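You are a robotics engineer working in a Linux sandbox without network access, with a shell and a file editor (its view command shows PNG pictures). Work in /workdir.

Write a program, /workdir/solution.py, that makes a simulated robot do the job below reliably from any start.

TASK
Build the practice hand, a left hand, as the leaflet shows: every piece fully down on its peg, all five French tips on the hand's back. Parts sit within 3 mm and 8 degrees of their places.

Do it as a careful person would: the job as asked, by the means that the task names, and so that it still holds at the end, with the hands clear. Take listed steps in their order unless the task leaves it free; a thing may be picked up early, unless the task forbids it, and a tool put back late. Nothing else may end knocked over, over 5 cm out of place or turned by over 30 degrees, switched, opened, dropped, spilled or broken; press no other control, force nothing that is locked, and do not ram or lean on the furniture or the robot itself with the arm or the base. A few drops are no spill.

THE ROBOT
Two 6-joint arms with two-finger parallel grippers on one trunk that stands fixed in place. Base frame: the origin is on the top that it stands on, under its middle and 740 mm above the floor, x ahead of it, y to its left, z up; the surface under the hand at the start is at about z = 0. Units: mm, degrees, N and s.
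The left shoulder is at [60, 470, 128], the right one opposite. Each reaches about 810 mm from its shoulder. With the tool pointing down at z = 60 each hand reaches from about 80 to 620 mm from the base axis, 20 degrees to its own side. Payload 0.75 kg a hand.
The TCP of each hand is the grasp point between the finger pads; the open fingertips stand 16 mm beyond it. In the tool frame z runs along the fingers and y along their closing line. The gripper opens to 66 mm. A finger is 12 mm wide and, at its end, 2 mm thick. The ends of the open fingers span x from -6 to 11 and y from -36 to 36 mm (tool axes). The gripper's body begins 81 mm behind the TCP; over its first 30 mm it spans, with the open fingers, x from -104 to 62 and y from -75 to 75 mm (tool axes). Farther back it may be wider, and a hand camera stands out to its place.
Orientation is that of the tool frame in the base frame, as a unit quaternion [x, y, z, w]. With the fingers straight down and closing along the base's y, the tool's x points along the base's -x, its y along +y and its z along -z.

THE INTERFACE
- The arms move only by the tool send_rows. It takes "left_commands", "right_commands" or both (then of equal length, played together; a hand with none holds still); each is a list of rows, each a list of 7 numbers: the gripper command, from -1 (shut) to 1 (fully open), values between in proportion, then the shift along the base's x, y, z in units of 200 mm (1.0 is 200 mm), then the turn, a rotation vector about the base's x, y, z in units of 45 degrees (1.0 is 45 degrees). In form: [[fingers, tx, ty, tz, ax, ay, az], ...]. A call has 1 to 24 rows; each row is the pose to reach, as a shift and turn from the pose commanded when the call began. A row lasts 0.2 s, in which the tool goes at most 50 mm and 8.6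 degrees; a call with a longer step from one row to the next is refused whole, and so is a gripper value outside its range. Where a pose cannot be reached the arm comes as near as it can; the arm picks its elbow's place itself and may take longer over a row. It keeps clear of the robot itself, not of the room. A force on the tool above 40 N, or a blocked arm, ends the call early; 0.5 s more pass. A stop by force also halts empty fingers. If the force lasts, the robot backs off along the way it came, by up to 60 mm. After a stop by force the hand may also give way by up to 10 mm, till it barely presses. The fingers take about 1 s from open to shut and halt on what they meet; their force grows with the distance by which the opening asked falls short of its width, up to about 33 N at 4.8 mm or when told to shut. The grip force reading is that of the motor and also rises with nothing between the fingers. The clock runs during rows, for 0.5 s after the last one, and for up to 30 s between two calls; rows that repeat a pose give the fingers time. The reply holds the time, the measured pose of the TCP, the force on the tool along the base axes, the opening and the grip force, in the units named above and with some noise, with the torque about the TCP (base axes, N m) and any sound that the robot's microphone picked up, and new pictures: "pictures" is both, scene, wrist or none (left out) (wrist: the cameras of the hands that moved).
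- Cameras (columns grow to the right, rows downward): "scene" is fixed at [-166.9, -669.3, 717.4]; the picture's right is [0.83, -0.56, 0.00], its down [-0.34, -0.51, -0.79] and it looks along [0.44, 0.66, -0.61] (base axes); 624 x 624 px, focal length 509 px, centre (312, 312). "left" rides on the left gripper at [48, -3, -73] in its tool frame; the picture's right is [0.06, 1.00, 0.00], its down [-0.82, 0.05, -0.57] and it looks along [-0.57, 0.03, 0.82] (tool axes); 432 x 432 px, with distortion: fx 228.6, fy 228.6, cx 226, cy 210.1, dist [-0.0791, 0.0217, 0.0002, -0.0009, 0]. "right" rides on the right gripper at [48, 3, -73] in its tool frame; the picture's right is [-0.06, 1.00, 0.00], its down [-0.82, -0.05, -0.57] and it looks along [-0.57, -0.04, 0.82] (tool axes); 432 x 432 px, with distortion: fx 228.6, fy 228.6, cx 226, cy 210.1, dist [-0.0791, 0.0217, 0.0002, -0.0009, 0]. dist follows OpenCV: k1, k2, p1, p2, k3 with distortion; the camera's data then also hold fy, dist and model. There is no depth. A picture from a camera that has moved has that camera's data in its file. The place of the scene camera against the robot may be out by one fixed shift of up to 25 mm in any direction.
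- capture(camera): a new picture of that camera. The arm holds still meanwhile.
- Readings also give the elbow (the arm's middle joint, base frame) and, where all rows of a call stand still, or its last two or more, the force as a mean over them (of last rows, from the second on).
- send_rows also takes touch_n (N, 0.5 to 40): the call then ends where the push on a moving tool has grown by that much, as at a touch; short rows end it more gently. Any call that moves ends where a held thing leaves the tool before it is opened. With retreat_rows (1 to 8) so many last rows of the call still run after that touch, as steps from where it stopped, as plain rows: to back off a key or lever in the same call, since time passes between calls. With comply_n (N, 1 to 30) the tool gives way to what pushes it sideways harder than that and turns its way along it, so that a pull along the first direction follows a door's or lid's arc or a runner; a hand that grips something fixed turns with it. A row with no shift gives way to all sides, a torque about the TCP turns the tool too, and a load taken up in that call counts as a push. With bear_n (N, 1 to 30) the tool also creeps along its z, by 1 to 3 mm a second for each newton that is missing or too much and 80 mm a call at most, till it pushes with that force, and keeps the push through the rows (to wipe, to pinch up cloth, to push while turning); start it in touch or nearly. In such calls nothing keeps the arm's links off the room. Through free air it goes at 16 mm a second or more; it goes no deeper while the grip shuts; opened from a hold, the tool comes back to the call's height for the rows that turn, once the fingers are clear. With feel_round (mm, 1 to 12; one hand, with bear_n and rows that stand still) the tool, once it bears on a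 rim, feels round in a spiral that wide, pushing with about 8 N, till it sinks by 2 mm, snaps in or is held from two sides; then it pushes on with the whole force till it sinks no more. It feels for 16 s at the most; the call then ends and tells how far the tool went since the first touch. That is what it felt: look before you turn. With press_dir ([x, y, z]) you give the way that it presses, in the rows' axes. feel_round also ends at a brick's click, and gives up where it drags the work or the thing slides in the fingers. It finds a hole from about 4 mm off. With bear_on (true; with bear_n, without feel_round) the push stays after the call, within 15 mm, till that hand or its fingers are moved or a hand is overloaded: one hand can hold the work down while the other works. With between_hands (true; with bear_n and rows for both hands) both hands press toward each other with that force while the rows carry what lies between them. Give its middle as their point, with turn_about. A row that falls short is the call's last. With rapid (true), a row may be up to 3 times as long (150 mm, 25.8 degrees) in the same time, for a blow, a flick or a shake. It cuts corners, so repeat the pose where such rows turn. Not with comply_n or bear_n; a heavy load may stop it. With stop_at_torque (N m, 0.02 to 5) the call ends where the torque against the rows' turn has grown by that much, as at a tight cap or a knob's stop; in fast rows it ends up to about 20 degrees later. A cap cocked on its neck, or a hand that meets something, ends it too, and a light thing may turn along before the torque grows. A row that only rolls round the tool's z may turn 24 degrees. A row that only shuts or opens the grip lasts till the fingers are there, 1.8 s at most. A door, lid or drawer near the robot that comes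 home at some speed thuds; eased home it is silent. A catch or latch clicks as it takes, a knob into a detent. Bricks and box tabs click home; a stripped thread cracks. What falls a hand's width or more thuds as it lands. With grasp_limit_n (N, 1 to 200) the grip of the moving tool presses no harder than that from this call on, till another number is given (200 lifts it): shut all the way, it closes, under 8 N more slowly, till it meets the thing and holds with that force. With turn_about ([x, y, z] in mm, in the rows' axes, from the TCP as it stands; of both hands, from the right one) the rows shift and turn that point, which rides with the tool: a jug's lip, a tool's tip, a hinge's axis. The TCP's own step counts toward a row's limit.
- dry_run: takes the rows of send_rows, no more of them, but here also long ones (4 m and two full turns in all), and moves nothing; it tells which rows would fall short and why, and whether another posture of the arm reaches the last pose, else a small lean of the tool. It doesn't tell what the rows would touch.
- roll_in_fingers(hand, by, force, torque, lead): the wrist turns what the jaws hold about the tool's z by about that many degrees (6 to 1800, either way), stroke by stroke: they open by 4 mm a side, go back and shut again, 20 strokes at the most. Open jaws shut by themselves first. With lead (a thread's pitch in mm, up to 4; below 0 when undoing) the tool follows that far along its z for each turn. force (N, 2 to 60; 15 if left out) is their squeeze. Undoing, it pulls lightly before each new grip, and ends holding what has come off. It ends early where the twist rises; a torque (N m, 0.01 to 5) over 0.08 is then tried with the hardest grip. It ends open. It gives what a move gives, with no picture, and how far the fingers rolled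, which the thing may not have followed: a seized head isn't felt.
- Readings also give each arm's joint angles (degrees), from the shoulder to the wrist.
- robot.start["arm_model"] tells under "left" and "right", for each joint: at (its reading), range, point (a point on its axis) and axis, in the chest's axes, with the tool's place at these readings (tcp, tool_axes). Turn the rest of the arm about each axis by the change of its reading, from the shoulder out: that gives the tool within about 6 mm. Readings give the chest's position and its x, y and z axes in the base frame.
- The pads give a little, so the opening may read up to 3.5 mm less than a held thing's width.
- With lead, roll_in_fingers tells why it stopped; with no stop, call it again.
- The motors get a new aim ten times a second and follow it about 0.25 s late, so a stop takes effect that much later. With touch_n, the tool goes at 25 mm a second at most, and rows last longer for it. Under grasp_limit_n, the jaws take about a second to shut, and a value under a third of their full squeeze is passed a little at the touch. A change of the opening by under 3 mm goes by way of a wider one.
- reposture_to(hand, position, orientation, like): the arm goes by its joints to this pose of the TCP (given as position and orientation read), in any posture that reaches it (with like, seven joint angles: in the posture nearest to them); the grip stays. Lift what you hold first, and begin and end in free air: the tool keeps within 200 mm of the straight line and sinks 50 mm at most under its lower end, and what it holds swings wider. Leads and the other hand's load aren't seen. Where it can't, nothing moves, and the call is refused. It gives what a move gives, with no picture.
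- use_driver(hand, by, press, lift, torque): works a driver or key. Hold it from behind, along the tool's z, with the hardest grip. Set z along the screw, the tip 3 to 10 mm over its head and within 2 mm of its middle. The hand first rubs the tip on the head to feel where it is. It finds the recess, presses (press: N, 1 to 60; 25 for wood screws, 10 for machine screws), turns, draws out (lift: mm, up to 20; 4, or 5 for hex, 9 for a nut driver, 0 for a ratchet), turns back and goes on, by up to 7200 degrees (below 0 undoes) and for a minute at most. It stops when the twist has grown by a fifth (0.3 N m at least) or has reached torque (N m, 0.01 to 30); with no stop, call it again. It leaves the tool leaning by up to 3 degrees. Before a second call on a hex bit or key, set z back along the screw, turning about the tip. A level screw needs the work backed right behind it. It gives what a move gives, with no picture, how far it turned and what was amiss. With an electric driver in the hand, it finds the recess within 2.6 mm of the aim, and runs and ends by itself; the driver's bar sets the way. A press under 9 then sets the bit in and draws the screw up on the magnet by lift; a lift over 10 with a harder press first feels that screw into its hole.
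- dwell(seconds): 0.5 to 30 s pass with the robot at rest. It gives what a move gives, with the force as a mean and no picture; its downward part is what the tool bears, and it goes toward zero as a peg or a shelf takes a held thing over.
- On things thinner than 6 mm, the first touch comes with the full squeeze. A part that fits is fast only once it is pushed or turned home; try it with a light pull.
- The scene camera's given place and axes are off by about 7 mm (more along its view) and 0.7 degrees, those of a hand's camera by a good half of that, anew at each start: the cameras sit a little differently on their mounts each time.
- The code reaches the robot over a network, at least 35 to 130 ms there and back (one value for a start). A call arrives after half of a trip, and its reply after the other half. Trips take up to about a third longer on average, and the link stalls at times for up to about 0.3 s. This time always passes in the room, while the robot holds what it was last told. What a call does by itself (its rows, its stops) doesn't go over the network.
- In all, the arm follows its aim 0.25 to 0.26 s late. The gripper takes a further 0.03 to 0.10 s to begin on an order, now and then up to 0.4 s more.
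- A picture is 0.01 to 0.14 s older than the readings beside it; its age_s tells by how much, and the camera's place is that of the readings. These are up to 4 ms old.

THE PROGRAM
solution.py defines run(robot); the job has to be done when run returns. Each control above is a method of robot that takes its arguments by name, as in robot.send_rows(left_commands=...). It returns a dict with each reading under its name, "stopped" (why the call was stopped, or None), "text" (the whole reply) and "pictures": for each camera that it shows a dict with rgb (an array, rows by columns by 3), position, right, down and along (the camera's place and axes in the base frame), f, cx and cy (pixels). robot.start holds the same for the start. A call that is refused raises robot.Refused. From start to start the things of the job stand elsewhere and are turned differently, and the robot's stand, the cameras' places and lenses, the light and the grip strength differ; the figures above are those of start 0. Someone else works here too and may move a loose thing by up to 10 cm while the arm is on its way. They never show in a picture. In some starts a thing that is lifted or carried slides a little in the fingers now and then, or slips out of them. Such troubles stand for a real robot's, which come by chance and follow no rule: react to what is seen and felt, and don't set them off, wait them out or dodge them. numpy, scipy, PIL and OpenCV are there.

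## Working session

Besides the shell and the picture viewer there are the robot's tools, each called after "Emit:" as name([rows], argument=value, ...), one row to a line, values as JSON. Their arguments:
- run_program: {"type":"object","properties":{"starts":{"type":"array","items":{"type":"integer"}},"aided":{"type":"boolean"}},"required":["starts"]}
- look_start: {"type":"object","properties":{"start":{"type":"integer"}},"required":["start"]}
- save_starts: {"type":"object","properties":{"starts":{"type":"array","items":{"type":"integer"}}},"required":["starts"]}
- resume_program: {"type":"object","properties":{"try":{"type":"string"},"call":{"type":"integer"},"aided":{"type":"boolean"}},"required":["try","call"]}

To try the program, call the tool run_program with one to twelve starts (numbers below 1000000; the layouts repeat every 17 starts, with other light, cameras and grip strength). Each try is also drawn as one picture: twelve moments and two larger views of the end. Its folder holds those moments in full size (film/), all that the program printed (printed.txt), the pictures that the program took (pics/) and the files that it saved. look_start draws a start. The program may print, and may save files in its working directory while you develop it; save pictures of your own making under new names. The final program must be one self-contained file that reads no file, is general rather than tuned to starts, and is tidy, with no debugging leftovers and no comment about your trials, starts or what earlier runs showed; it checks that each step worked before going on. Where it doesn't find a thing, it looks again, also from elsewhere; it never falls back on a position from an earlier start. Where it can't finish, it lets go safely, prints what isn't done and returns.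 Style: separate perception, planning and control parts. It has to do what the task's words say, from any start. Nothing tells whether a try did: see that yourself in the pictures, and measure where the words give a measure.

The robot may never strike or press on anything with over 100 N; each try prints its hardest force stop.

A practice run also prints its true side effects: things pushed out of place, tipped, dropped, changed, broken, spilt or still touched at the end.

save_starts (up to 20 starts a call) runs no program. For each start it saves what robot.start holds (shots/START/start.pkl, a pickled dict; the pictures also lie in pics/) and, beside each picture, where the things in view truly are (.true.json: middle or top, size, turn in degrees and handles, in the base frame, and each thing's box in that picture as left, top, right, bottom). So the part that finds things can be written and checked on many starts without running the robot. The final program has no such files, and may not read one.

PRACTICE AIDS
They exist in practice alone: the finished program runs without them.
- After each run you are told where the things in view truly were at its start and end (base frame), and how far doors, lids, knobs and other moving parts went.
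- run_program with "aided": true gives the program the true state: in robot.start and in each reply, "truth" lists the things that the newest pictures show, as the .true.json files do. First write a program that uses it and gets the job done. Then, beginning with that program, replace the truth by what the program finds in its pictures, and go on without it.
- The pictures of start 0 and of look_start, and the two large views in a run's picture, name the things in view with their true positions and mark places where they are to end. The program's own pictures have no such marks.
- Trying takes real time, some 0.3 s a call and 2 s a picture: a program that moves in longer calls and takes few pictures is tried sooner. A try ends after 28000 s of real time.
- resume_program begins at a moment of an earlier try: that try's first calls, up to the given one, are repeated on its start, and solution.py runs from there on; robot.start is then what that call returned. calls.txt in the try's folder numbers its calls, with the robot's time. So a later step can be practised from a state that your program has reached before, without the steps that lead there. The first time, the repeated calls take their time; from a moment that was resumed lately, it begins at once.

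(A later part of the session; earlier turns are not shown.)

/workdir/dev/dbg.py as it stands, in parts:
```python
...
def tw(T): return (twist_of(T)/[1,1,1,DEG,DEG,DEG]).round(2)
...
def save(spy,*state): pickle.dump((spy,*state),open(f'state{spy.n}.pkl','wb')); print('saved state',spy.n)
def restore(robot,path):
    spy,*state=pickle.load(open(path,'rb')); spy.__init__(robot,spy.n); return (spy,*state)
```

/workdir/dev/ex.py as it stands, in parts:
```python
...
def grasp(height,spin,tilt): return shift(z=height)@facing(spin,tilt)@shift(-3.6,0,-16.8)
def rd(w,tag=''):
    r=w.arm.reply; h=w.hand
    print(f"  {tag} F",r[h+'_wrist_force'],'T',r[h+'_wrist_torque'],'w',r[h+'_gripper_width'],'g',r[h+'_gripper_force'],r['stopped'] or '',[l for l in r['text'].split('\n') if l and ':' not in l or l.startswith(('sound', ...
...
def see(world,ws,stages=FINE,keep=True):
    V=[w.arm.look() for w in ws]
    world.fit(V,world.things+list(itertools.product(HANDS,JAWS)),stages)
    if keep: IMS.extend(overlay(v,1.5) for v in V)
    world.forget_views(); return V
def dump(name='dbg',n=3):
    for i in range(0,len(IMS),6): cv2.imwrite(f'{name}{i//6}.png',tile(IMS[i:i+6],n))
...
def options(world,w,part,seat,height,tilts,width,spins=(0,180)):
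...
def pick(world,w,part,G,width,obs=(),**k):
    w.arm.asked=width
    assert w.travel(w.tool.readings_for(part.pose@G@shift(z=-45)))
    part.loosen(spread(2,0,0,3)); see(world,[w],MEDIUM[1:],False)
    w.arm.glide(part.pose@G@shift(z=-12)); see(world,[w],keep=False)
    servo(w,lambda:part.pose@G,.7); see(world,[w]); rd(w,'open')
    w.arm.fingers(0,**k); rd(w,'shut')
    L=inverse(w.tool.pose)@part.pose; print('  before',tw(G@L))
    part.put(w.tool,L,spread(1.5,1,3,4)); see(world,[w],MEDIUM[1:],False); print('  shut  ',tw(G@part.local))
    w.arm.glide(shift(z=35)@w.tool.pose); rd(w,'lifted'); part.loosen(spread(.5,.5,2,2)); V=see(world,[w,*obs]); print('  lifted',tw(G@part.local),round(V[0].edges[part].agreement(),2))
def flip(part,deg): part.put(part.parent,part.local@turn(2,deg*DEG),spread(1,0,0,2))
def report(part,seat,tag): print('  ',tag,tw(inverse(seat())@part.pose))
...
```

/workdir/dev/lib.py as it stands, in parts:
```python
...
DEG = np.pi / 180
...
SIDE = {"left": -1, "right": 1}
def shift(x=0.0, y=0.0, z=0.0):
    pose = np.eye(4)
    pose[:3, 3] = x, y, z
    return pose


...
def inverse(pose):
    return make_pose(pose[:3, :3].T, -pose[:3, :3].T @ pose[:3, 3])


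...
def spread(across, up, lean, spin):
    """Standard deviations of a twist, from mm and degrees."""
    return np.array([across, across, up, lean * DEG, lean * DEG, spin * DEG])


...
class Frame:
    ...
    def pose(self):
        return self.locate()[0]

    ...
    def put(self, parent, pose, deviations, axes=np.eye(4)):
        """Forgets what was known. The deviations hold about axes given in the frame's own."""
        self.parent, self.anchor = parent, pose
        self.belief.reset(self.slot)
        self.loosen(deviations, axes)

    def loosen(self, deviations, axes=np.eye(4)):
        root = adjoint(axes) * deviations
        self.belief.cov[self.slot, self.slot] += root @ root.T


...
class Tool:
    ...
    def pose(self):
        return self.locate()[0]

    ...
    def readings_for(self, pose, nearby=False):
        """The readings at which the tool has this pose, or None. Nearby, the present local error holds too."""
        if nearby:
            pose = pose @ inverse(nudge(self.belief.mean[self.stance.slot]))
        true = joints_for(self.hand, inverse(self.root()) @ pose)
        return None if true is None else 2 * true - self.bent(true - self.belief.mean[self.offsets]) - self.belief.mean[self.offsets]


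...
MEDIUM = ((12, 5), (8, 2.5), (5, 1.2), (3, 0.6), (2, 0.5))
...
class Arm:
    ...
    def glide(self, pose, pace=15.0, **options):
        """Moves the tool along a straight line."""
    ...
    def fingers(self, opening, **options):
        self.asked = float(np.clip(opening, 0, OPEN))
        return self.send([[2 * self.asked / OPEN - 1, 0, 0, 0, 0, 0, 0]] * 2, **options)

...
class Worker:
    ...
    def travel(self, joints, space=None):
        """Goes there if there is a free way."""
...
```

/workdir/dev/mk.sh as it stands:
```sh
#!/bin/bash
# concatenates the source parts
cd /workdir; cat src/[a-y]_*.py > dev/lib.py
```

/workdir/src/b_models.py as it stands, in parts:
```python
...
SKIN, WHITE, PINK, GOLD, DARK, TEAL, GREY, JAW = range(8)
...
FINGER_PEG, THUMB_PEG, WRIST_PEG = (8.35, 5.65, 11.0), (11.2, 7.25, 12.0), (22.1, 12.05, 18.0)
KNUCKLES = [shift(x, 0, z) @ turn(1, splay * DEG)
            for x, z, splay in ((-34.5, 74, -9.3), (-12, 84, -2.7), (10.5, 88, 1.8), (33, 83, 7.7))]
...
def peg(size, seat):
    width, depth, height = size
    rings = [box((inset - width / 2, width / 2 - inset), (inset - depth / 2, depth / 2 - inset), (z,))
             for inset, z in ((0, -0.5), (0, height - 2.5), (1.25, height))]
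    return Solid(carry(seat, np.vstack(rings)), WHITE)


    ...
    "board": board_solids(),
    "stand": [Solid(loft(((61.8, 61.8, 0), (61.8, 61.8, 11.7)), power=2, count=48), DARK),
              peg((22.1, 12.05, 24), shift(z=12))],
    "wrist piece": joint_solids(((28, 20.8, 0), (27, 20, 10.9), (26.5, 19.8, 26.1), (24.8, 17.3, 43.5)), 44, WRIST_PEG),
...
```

View /tmp/a.png

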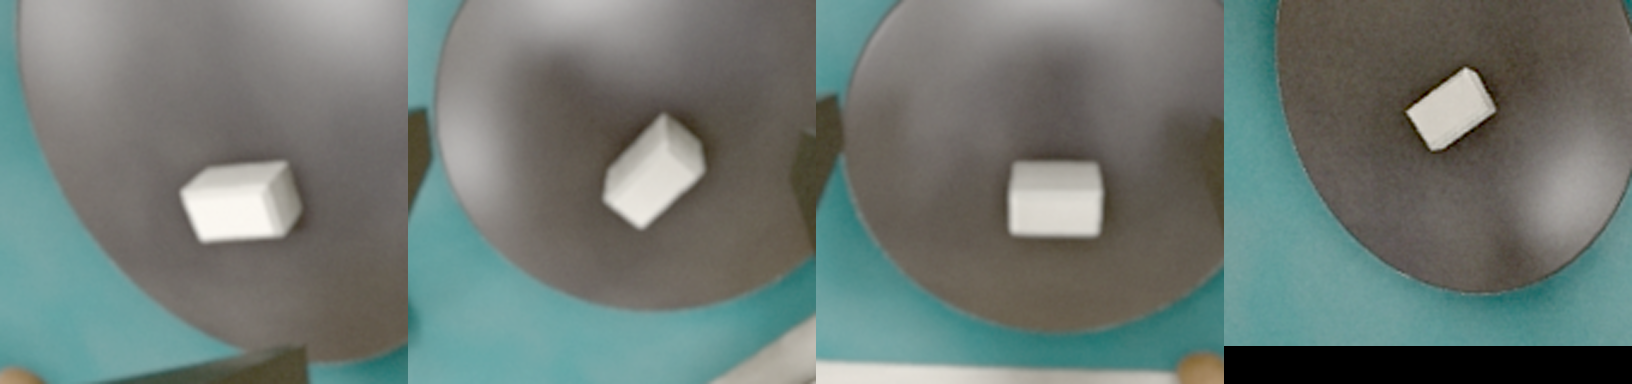

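```bash
cd /workdir; python3 - <<'E'
s=open('/workdir/src/b_models.py').read()
s=s.replace('''((61.8, 61.8, 0), (61.8, 61.8, 11.7)), power=2, count=48), DARK),
              peg((22.1, 12.05, 24), shift(z=12))],''','''((61.8, 61.8, 0), (61.8, 61.8, 11.3), (50, 50, 15), (30, 30, 17.8)), power=2, count=48), DARK),
              peg(WRIST_PEG, shift(z=18))],''')
open('/workdir/src/b_models.py','w').write(s)
E
dev/mk.sh; cat >> dev/ex.py <<'E'
def insert(world,w,part,parent,rel,top,width,off=(0,0)):
    seat=lambda: parent.pose@rel
    goal=lambda z:seat()@shift(*off,z)@inverse(part.local)
    assert w.travel(w.tool.readings_for(goal(top+28)))
    part.loosen(spread(.3,.3,1,1)); see(world,[w],MEDIUM[1:],False)
    w.arm.glide(goal(top+12)); part.loosen(spread(.2,.2,.5,.5)); see(world,[w]); report(part,seat,'12')
    for z in (7,4,2):
        w.arm.glide(goal(top+z)); report(part,seat,str(z))
    w.arm.glide(goal(-4),pace=4,touch_n=6); rd(w,'touch'); report(part,seat,'pred')
    part.loosen(spread(1,1,3,2)); see(world,[w],MEDIUM[1:]); report(part,seat,'seen')
    ok=tw(inverse(seat())@part.pose)[2]<2
    if ok: release(world,w,part,parent,rel,width)
    return ok
def release(world,w,part,parent,rel,width):
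    w.arm.fingers(width); part.put(parent,rel,spread(.5,1,1.5,2)); w.arm.glide(w.tool.pose@shift(z=-40)); see(world,[w],keep=False); report(part,lambda:parent.pose@rel,'left')
def choose(world,kind,hand): 
    c=[t for t in world.things if t.kind==kind and t.parent is None]
    return sorted(c,key=lambda t:t.pose[1,3]*SIDE[hand])[0]
def do(world,workers,kind,hand,parent,rel,height,tilts,width,top,off=(0,0),**k):
    w=workers[hand]; part=choose(world,kind,hand)
    o=options(world,w,part,parent.pose@rel,height,tilts,width)[0]; flip(part,o[3]); G=grasp(height,o[2]*DEG,o[1]*DEG)
    pick(world,w,part,G,width,**k)
    return part,insert(world,w,part,parent,rel,top,width,off)
E
sed -i "s/servo(w,lambda:part.pose@G,.7); see(world,\[w\]); rd(w,'open')/servo(w,lambda:part.pose@G,1); see(world,[w],keep=False)/; s/; rd(w,'lifted'); part/; part/; s/; print('  before',tw(G@L))//; s/; print('  shut  ',tw(G@part.local))//; s/V=see(world,\[w,\*obs\])/V=see(world,[w,*obs],keep=False)/" dev/ex.py
cat > solution.py <<'E'
import sys; sys.path.insert(0,'/workdir/dev')
from ex import *
def run(robot):
    robot,world,workers=restore(robot,'/workdir/runs/009_start4/state65.pkl')
    R,L=workers['right'],workers['left']
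    wrist=world.things[2]; seat=lambda: world.stand.pose@shift(z=18)
    try:
        R.arm.glide(seat()@shift(z=-4)@inverse(wrist.local),pace=4,touch_n=6); release(world,R,wrist,world.stand,shift(z=18),62)
        L.travel(L.home)
        cuff,ok=do(world,workers,'cuff','right',world.stand,shift(z=17.5),4,(15,),66,62)
        palm,ok=do(world,workers,'palm','right',wrist,shift(z=44),48,(20,),50,18)
        save(robot,world,workers)
        for n,h in ((0,'right'),(1,'right')):
            part,ok=do(world,workers,'long joint',h,palm,KNUCKLES[n],16,(25,),32,11)
        save(robot,world,workers)
    finally: dump()
E
```

```text
(no output)
```

Emit:
resume_program(try="009_start4", call=65, aided=true)

```text
start 4: the program crashed; ended at 172 s after 52 calls; force stops 0; side effects: hand palm is still touched; picture: runs/010_start4/film.png
truly, at the start (base frame, mm): wrist piece middle [262.0, -62.0, 37.0], turned 35.0 degrees; gold cuff middle [163.0, -215.0, 12.0], turned -173.0 degrees; palm piece middle [326.0, -195.0, 56.0], turned 98.0 degrees; long finger joint middle [209.0, 355.0, 24.0], turned -85.0 degrees; short finger joint middle [208.0, 285.0, 22.0], turned -110.0 degrees; fingertip middle [382.0, 104.0, 22.0], turned 49.0 degrees; long finger joint middle [465.0, -119.0, 30.0], turned 41.0 degrees; short finger joint middle [403.0, 270.0, 22.0], turned 172.0 degrees; fingertip middle [279.0, 304.0, 22.0], turned 151.0 degrees; long finger joint middle [189.0, -81.0, 30.0], turned 30.0 degrees; short finger joint middle [204.0, 63.0, 22.0], turned 161.0 degrees; fingertip middle [276.0, -144.0, 22.0], turned 27.0 degrees; long finger joint middle [365.0, 277.0, 30.0], turned 0.0 degrees; short finger joint middle [400.0, 381.0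, 16.0], turned 160.0 degrees; fingertip middle [452.0, 215.0, 22.0], turned -68.0 degrees; thumb joint middle [280.0, 57.0, 26.0], turned 74.0 degrees
truly, at the end (base frame, mm): wrist piece middle [375.0, -10.0, 55.0], turned 90.0 degrees; gold cuff middle [375.0, -9.0, 30.0], turned -91.0 degrees; palm piece middle [375.0, -17.0, 136.0], turned -90.0 degrees; long finger joint middle [209.0, 355.0, 24.0], turned -85.0 degrees; short finger joint middle [208.0, 285.0, 22.0], turned -110.0 degrees; fingertip middle [382.0, 104.0, 22.0], turned 49.0 degrees; long finger joint middle [465.0, -119.0, 30.0], turned 41.0 degrees; short finger joint middle [403.0, 270.0, 22.0], turned 172.0 degrees; fingertip middle [279.0, 304.0, 22.0], turned 151.0 degrees; long finger joint middle [189.0, -81.0, 30.0], turned 30.0 degrees; short finger joint middle [204.0, 63.0, 22.0], turned 161.0 degrees; fingertip middle [276.0, -144.0, 22.0], turned 27.0 degrees; long finger joint middle [365.0, 277.0, 30.0], turned 0.0 degrees; short finger joint middle [400.0, 381.0, 16.0], turned 160.0 degrees; fingertip middle [452.0, 215.0, 22.0], turned -68.0 degrees; thumb joint middle [280.0, 57.0, 26.0], turned 74.0 degrees
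   left [-0.53 -0.13 -0.21  0.16 -0.27  0.35]
cuff right [[1.6, 15.0, 180.0, 0.0, 2.5], [2.0, 15.0, 180.0, 180.0, 2.5]]
  servo 3 [ 0.55  1.53 -1.73 -0.23  0.15 -0.19]
  shut F [0.9, 0.5, 0.6] T [-0.06, 0.01, 0.02] w 52.5 g 33.0  []
  lifted [-0.26  0.04 -1.84  0.27  0.11 -0.14] 0.88
   12 [-1.68 -0.75 73.17  0.33  0.06  0.31]
   7 [-1.07 -0.68 72.14  0.35  0.17  0.29]
   4 [ 0.77  1.5  67.37 -0.29  0.1  -0.19]
   2 [ 0.76  1.67 63.78  0.03  0.1  -0.2 ]
  touch F [-0.4, -0.4, 1.0] T [0.1, -0.14, -0.02] w 52.5 g 32.6 stopped in row 18 (right hand): the force on the tool changed by as much as was asked; the commanded pose now lies on the row's line, as far along as the tool got []
   pred [-0.65 -0.24  0.14  0.36  0.24  0.16]
   seen [-1.01  0.21  0.17  0.4  -0.34  0.02]
   left [-0.58 -0.03  0.5  -0.37 -0.81  0.19]
palm right [[0.9, 20.0, 180.0, 0.0, 24.3]]
  servo 3 [ 1.14 -0.94  0.69  0.36  0.04 -0.14]
  shut F [-1.0, -0.5, -0.6] T [0.1, -0.01, 0.1] w 24.9 g 32.9  []
  lifted [-1.9  -0.53  0.89 -0.32  0.08 -0.04] 0.8
   12 [-0.54 -0.2  29.27 -0.1  -0.03  0.26]
   7 [ 0.7   1.98 24.59  0.33 -0.   -0.21]
   4 [ 1.29  1.11 20.17  0.25 -0.08 -0.16]
   2 [ 0.29 -0.94 21.9  -0.21  0.09 -0.01]
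  touch F [0.5, -0.1, 0.7] T [0.1, -0.16, -0.01] w 24.9 g 32.7 stopped in row 4 (right hand): the force on the tool changed by as much as was asked; the commanded pose now lies on the row's line, as far along as the tool got []
   pred [-2.07 -0.19 17.88  0.06  0.64  0.16]
   seen [-2.55  0.11 18.    0.06  0.38 -0.03]
saved state 117
long joint right []
Traceback (most recent call last):
  File "solution.py", line 14, in run
    part,ok=do(world,workers,'long joint',h,palm,KNUCKLES[n],16,(25,),32,11)
            ~~^^^^^^^^^^^^^^^^^^^^^^^^^^^^^^^^^^^^^^^^^^^^^^^^^^^^^^^^^^^^^^
  File "/workdir/dev/ex.py", line 71, in do
    o=options(world,w,part,parent.pose@rel,height,tilts,width)[0]; flip(part,o[3]); G=grasp(height,o[2]*DEG,o[1]*DEG)
      ~~~~~~~~~~~~~~~~~~~~~~~~~~~~~~~~~~~~~~~~~~~~~~~~~~~~~~~~^^^
IndexError: list index out of range
```

```bash
cd /workdir && ls -la . src dev && wc -l src/*.py dev/*.py
```

```text
.:
total 40
drwxr-xr-x  8 agent agent 4096 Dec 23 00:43 .
drwxr-xr-x 22 root  root  4096 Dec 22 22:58 ..
drwxr-xr-x  3 agent agent 4096 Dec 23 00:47 dev
drwxr-xr-x  2 agent agent 4096 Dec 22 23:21 pics
drwxr-xr-x 15 agent agent 4096 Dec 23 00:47 runs
drwxr-xr-x 19 agent agent 4096 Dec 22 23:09 shots
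-rw-r--r--  1 agent agent  820 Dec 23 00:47 solution.py
drwxr-xr-x  2 agent agent 4096 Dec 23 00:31 src
drwxr-xr-x  3 agent agent 4096 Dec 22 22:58 start0

dev:
total 222708
drwxr-xr-x 3 agent agent      4096 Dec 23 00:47 .
drwxr-xr-x 8 agent agent      4096 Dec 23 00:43 ..
-rw-r--r-- 1 agent agent      2270 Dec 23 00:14 P.pkl
drwxr-xr-x 2 agent agent      4096 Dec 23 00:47 __pycache__
-rw-r--r-- 1 agent agent 148825244 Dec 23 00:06 ba.pkl
-rw-r--r-- 1 agent agent      5931 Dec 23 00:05 ba.py
-rw-r--r-- 1 agent agent      1822 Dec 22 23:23 bot.py
-rw-r--r-- 1 agent agent      1466 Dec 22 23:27 clear.py
-rw-r--r-- 1 agent agent      1261 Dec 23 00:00 coarse.pkl
-rw-r--r-- 1 agent agent      2633 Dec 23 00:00 coarse.py
-rw-r--r-- 1 agent agent      2956 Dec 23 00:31 dbg.py
-rw-r--r-- 1 agent agent      8597 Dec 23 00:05 edges.py
-rw-r--r-- 1 agent agent      4568 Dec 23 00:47 ex.py
-rw-r--r-- 1 agent agent  79013196 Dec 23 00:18 jawdata.pkl
-rw-r--r-- 1 agent agent      1562 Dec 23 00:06 kerr.py
-rw-r--r-- 1 agent agent      1892 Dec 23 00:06 kerr2.py
-rw-r--r-- 1 agent agent      1772 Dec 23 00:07 kerr3.py
-rw-r--r-- 1 agent agent      1753 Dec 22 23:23 kin.py
-rw-r--r-- 1 agent agent     51680 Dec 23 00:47 lib.py
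-rwxr-xr-x 1 agent agent        89 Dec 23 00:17 mk.sh
-rw-r--r-- 1 agent agent      4386 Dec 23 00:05 shapes.py
-rw-r--r-- 1 agent agent      1016 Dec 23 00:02 t1.py
-rw-r--r-- 1 agent agent       631 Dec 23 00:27 t10.py
-rw-r--r-- 1 agent agent       608 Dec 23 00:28 t11.py
-rw-r--r-- 1 agent agent       662 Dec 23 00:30 t12.py
-rw-r--r-- 1 agent agent       756 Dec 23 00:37 t13.py
-rw-r--r-- 1 agent agent       617 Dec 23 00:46 t14.py
-rw-r--r-- 1 agent agent       964 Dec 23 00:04 t2.py
-rw-r--r-- 1 agent agent       382 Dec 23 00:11 t3.py
-rw-r--r-- 1 agent agent       700 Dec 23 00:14 t4.py
-rw-r--r-- 1 agent agent      2019 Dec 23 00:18 t5.py
-rw-r--r-- 1 agent agent       810 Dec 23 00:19 t6.py
-rw-r--r-- 1 agent agent      1955 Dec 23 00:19 t7.py
-rw-r--r-- 1 agent agent      1258 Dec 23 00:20 t8.py
-rw-r--r-- 1 agent agent       458 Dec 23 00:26 t9.py
-rw-r--r-- 1 agent agent      1112 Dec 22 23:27 vis.py

src:
total 84
drwxr-xr-x 2 agent agent 4096 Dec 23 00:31 .
drwxr-xr-x 8 agent agent 4096 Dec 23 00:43 ..
-rw-r--r-- 1 agent agent 4525 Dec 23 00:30 a_geometry.py
-rw-r--r-- 1 agent agent 6044 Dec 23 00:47 b_models.py
-rw-r--r-- 1 agent agent 9631 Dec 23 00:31 c_tracing.py
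-rw-r--r-- 1 agent agent 7536 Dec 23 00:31 d_belief.py
-rw-r--r-- 1 agent agent 4454 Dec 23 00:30 e_world.py
-rw-r--r-- 1 agent agent 1664 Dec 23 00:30 f_finding.py
-rw-r--r-- 1 agent agent 9006 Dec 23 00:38 g_space.py
-rw-r--r-- 1 agent agent 1112 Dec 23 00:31 h_looks.py
-rw-r--r-- 1 agent agent 4761 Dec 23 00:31 k_control.py
-rw-r--r-- 1 agent agent 2947 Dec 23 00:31 m_moves.py
   142 src/a_geometry.py
   123 src/b_models.py
   185 src/c_tracing.py
   178 src/d_belief.py
    92 src/e_world.py
    30 src/f_finding.py
   184 src/g_space.py
    22 src/h_looks.py
   101 src/k_control.py
    63 src/m_moves.py
    86 dev/ba.py
    34 dev/bot.py
    28 dev/clear.py
    46 dev/coarse.py
    45 dev/dbg.py
   159 dev/edges.py
    73 dev/ex.py
    21 dev/kerr.py
    19 dev/kerr2.py
    21 dev/kerr3.py
    31 dev/kin.py
  1120 dev/lib.py
    57 dev/shapes.py
    17 dev/t1.py
    11 dev/t10.py
    11 dev/t11.py
    10 dev/t12.py
    11 dev/t13.py
     9 dev/t14.py
    16 dev/t2.py
     7 dev/t3.py
    12 dev/t4.py
    26 dev/t5.py
    15 dev/t6.py
    29 dev/t7.py
    22 dev/t8.py
     5 dev/t9.py
    21 dev/vis.py
  3082 total
```

```bash
cd /workdir && cat src/a_geometry.py src/b_models.py
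```

```text
"""Builds the practice hand: wrist, cuff, palm, finger joints and tips, each pushed down on its peg.

Parts of this file: geometry, models, perception, planning, control, the job.
Lengths are in mm and angles in radians, unless a name says otherwise. A pose is a 4 x 4 matrix.
"""
import functools
import itertools

import cv2
import numpy as np
from scipy.optimize import least_squares
from scipy.spatial import ConvexHull
from scipy.spatial.distance import cdist
from scipy.spatial.transform import Rotation

# ======================================================================================== geometry

DEG = np.pi / 180
HANDS = ("left", "right")
SIDE = {"left": -1, "right": 1}


def shift(x=0.0, y=0.0, z=0.0):
    pose = np.eye(4)
    pose[:3, 3] = x, y, z
    return pose


def turn(axis, angle):
    pose = np.eye(4)
    i, j = (axis + 1) % 3, (axis + 2) % 3
    pose[i, i] = pose[j, j] = np.cos(angle)
    pose[j, i] = np.sin(angle)
    pose[i, j] = -pose[j, i]
    return pose


def make_pose(rotation, position):
    pose = np.eye(4)
    pose[:3, :3], pose[:3, 3] = rotation, position
    return pose


def inverse(pose):
    return make_pose(pose[:3, :3].T, -pose[:3, :3].T @ pose[:3, 3])


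def carry(pose, points):
    return np.asarray(points, float) @ pose[:3, :3].T + pose[:3, 3]


def nudge(twist):
    """The pose of a small shift and rotation vector."""
    return make_pose(cv2.Rodrigues(np.array(twist[3:], float))[0], twist[:3])


def twist_of(pose):
    return np.r_[pose[:3, 3], Rotation.from_matrix(pose[:3, :3]).as_rotvec()]


def adjoint(pose):
    """Takes a twist in the pose's own axes to the outer frame."""
    rotation, (x, y, z) = pose[:3, :3], pose[:3, 3]
    matrix = np.zeros((6, 6))
    matrix[:3, :3] = matrix[3:, 3:] = rotation
    matrix[:3, 3:] = np.array([[0, -z, y], [z, 0, -x], [-y, x, 0]]) @ rotation
    return matrix


def gap_between(a, b):
    """Distance and angle between two poses."""
    twist = twist_of(inverse(a) @ b)
    return np.linalg.norm(twist[:3]), np.linalg.norm(twist[3:])


def blend(a, b, share):
    twist = twist_of(inverse(a) @ b)
    return a @ nudge(twist * share)


def unit(vector):
    return np.asarray(vector, float) / max(np.linalg.norm(vector), 1e-9)


def wrap(angle, period=2 * np.pi):
    return (angle + period / 2) % period - period / 2


def yaw_of(pose):
    return np.arctan2(pose[1, 0], pose[0, 0])


def lean_of(pose):
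    return np.arccos(np.clip(pose[2, 2], -1, 1))


SHOULDER = {hand: np.array([60.0, -470.0 * SIDE[hand], 128.0]) for hand in HANDS}
UPPER_ARM, FOREARM, HAND_LENGTH = (59.55, 0.0, 300.0), 300.0, 199.7
JOINT_AXES = (2, 1, 1, 2, 1, 2)


def joint_frames(hand, joints):
    """The frame behind each joint, and that of the tool."""
    links = (SHOULDER[hand], (0, 0, 0), UPPER_ARM, (0, 0, FOREARM), (0, 0, 0), (0, 0, 0))
    pose, frames = np.eye(4), []
    for link, axis, angle in zip(links, JOINT_AXES, joints):
        pose = pose @ shift(*link) @ turn(axis, angle * (SIDE[hand] if axis == 2 else 1))
        frames.append(pose)
    return frames + [pose @ shift(z=HAND_LENGTH)]


def tool_pose(hand, joints):
    return joint_frames(hand, joints)[-1]


def joint_twists(hand, frames):
    """Column by column, the twist (base frame) that each joint gives."""
    columns = []
    for frame, axis in zip(frames, JOINT_AXES):
        direction = frame[:3, axis] * (SIDE[hand] if axis == 2 else 1)
        x, y, z = frame[:3, 3]
        a, b, c = direction
        columns.append((y * c - z * b, z * a - x * c, x * b - y * a, a, b, c))
    return np.array(columns).T


def joints_for(hand, pose):
    """Joint angles (elbow up, wrist bent down) that give a tool pose, or None out of reach."""
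    wrist = pose[:3, 3] - pose[:3, 2] * HAND_LENGTH - SHOULDER[hand]
    upper, crook = np.hypot(UPPER_ARM[0], UPPER_ARM[2]), np.arctan2(UPPER_ARM[0], UPPER_ARM[2])
    cosine = (wrist @ wrist - upper ** 2 - FOREARM ** 2) / (2 * upper * FOREARM)
    if abs(cosine) > 1:
        return None
    bend, swing = np.arccos(cosine), np.arctan2(wrist[1], wrist[0])
    raised = np.arctan2(np.hypot(wrist[0], wrist[1]), wrist[2])
    raised -= np.arctan2(FOREARM * np.sin(bend), upper + FOREARM * np.cos(bend))
    rest = (turn(2, swing) @ turn(1, raised + bend))[:3, :3].T @ pose[:3, :3]
    side = SIDE[hand]
    return np.array([side * swing, raised - crook, bend + crook, side * np.arctan2(rest[1, 2], rest[0, 2]),
                     np.arccos(np.clip(rest[2, 2], -1, 1)), side * np.arctan2(rest[2, 1], -rest[2, 0])])


# ========================================================================================== models
# Every thing is a list of convex solids. A piece's origin is the middle of its socket's mouth,
# z runs up the hand, x toward the thumb, and the back of the hand faces -y.

SKIN, WHITE, PINK, GOLD, DARK, TEAL, GREY, JAW = range(8)
BOARD_SIZE, BOARD_TOP = (309.0, 659.5), 6.0
FINGER_PEG, THUMB_PEG, WRIST_PEG = (8.35, 5.65, 11.0), (11.2, 7.25, 12.0), (22.1, 12.05, 18.0)
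KNUCKLES = [shift(x, 0, z) @ turn(1, splay * DEG)
            for x, z, splay in ((-34.5, 74, -9.3), (-12, 84, -2.7), (10.5, 88, 1.8), (33, 83, 7.7))]
THUMB_ROOT = shift(54, 0, 44) @ turn(1, 26.7 * DEG)


class Solid:
    """A convex solid of one stuff."""

    def __init__(self, points, stuff=GREY, traced=True):
        self.points, self.stuff, self.traced = np.array(points, float), stuff, traced
        self.planes = np.unique(ConvexHull(self.points).equations.round(4), axis=0).astype(np.float32)
        self.middle = (self.points.min(0) + self.points.max(0)) / 2
        self.radius = np.linalg.norm(self.points - self.middle, axis=1).max()

    def entry(self, eye, rays):
        """How far along each ray it is entered; inf where the ray misses."""
        slope = self.planes[:, :3] @ rays.T.astype(np.float32)
        height = (self.planes[:, :3] @ eye.astype(np.float32) + self.planes[:, 3])[:, None]
        with np.errstate(divide="ignore", invalid="ignore"):
            reach = -height / slope
        near = np.where(slope < 0, reach, 0).max(0)
        far = np.where(slope >= 0, reach, np.inf).min(0)
        return np.where(near < far, near, np.inf)

    def distance(self, points):
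        """A lower bound of each point's distance; below zero inside."""
        return (np.float32(points) @ self.planes[:, :3].T + self.planes[:, 3]).max(1)


def oval(a, b, z, x=0.0, y=0.0, power=2.28, count=28):
    angles = np.arange(count) * 2 * np.pi / count
    ring = np.c_[np.cos(angles), np.sin(angles)]
    return np.c_[np.sign(ring) * abs(ring) ** (2 / power) * (a, b) + (x, y), np.full(count, z)]


def loft(rings, **style):
    return np.vstack([oval(*ring, **style) for ring in rings])


def box(xs, ys, zs):
    return np.array(list(itertools.product(xs, ys, zs)), float)


def peg(size, seat):
    width, depth, height = size
    rings = [box((inset - width / 2, width / 2 - inset), (inset - depth / 2, depth / 2 - inset), (z,))
             for inset, z in ((0, -0.5), (0, height - 2.5), (1.25, height))]
    return Solid(carry(seat, np.vstack(rings)), WHITE)


def joint_solids(rings, height, peg_size):
    return [Solid(loft(rings[:3]), SKIN), Solid(loft(rings[2:]), SKIN), peg(peg_size, shift(z=height))]


def tip_solids(rings, nail, curve):
    def patch(rows, across):
        return [(u * half, curve * (u * half) ** 2 - back + thick, z)
                for half, back, z in rows for u in across for thick in (0, 0.8)]
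    return [Solid(loft(rings), SKIN), Solid(patch(nail[:3], (-1, -0.5, 0, 0.5, 1)), PINK),
            Solid(patch(nail[2:], (-1, -0.5, 0)), WHITE), Solid(patch(nail[2:], (0, 0.5, 1)), WHITE)]


def palm_solids():
    rings = ((21.9, 17.1, 0), (31.5, 16.6, 18), (40.8, 14.9, 45), (42, 13.1, 62), (39.7, 10.7, 71), (26.7, 4.9, 77, 6.3))
    solids = [Solid(loft(rings, power=2.98, count=36), SKIN)]
    for seat in KNUCKLES:
        knuckle = loft(((9.2, 8.8, -0.2), (10.1, 11.3, -7.2), (10.2, 12.8, -17.2)))
        solids += [Solid(carry(seat, knuckle), SKIN), peg(FINGER_PEG, seat)]
    ball = loft(((11.2, 10.4, -0.3), (14.8, 14.5, -20.3), (11.8, 13.6, -35.3), (4.6, 5.2, -45.3)))
    return solids + [Solid(carry(THUMB_ROOT, ball), SKIN), peg(THUMB_PEG, THUMB_ROOT)]


def cuff_solids(count=24):
    rings = np.array([oval(33.7 - wall, 26.55 - wall, z, power=2, count=count) for wall in (0, 3) for z in (0, 12)])
    return [Solid(rings[:, [n, (n + 1) % count]].reshape(-1, 3), GOLD) for n in range(count)]


def board_solids():
    xs, ys = np.linspace(-0.5, 0.5, 5) * BOARD_SIZE[0], np.linspace(-0.5, 0.5, 9) * BOARD_SIZE[1]
    return [Solid(box(xs[i:i + 2], ys[j:j + 2], (0, BOARD_TOP)), TEAL, i in (0, 3) or j in (0, 7))
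            for i in range(4) for j in range(8)]


SHAPES = {
    "board": board_solids(),
    "stand": [Solid(loft(((61.8, 61.8, 0), (61.8, 61.8, 11.3), (50, 50, 15), (30, 30, 17.8)), power=2, count=48), DARK),
              peg(WRIST_PEG, shift(z=18))],
    "wrist piece": joint_solids(((28, 20.8, 0), (27, 20, 10.9), (26.5, 19.8, 26.1), (24.8, 17.3, 43.5)), 44, WRIST_PEG),
    "cuff": cuff_solids(),
    "palm": palm_solids(),
    "thumb joint": joint_solids(((11.5, 10.4, 0), (11.2, 10.3, 6.9), (10.95, 10.2, 16.5), (11.1, 9.85, 27.5)), 28, THUMB_PEG),
    "long joint": joint_solids(((9.35, 8.9, 0), (9.1, 8.7, 8.9), (9.05, 8.75, 21.4), (8.95, 8.55, 35.7)), 36, FINGER_PEG),
    "short joint": joint_solids(((8.7, 8.3, 0), (8.8, 8.35, 5.2), (8.6, 8.25, 12.5), (8.3, 7.8, 20.8)), 21, FINGER_PEG),
    "fingertip": tip_solids(
        ((8.1, 7.7, 0), (8.45, 7.55, 8.6), (8.1, 7.1, 15.3), (7.05, 5.9, 20.2, 0, -0.15), (5.45, 4.6, 23.2, 0, -0.25),
         (1.1, 1.2, 24.7, 0, -0.3)),
        ((3, 8, 8.3), (6.6, 8.6, 14.4), (6.9, 8.55, 23.6), (6, 8.1, 27.3), (2.6, 8.2, 31)), 0.075),
    "thumb tip": tip_solids(
        ((10.75, 9.75, 0), (11.3, 9.65, 10.2), (10.7, 8.9, 18), (9.1, 6.9, 23.8), (7, 5.35, 27.3), (1, 1, 29)),
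        ((4.1, 10.1, 10.1), (8.5, 10.4, 15.6), (8.7, 10.5, 27.3), (7.5, 10.1, 31.5), (3.2, 10.1, 35.5)), 0.05),
}

OPEN = 66.0
JAW_RINGS = ((-1.3, 8.6, 0.05, 1.7, 16.8), (-19.6, 19.1, 5.15, 24.6, -35))


def jaw_solids(side):
    """The wedge of one finger and the carriage behind it, from the plane in which the tips meet."""
    wedge = np.vstack([box((x0, x1), (side * y0, side * y1), (z,)) for x0, x1, y0, y1, z in JAW_RINGS])
    root = np.vstack([box((-21, 21), (side * 4.5, side * 48), (-38,)), box((-31, 25), (side * 6.5, side * 48), (-75,))])
    return [Solid(wedge, JAW), Solid(root, JAW, False)]


JAWS = {side: jaw_solids(side) for side in (-1, 1)}
```

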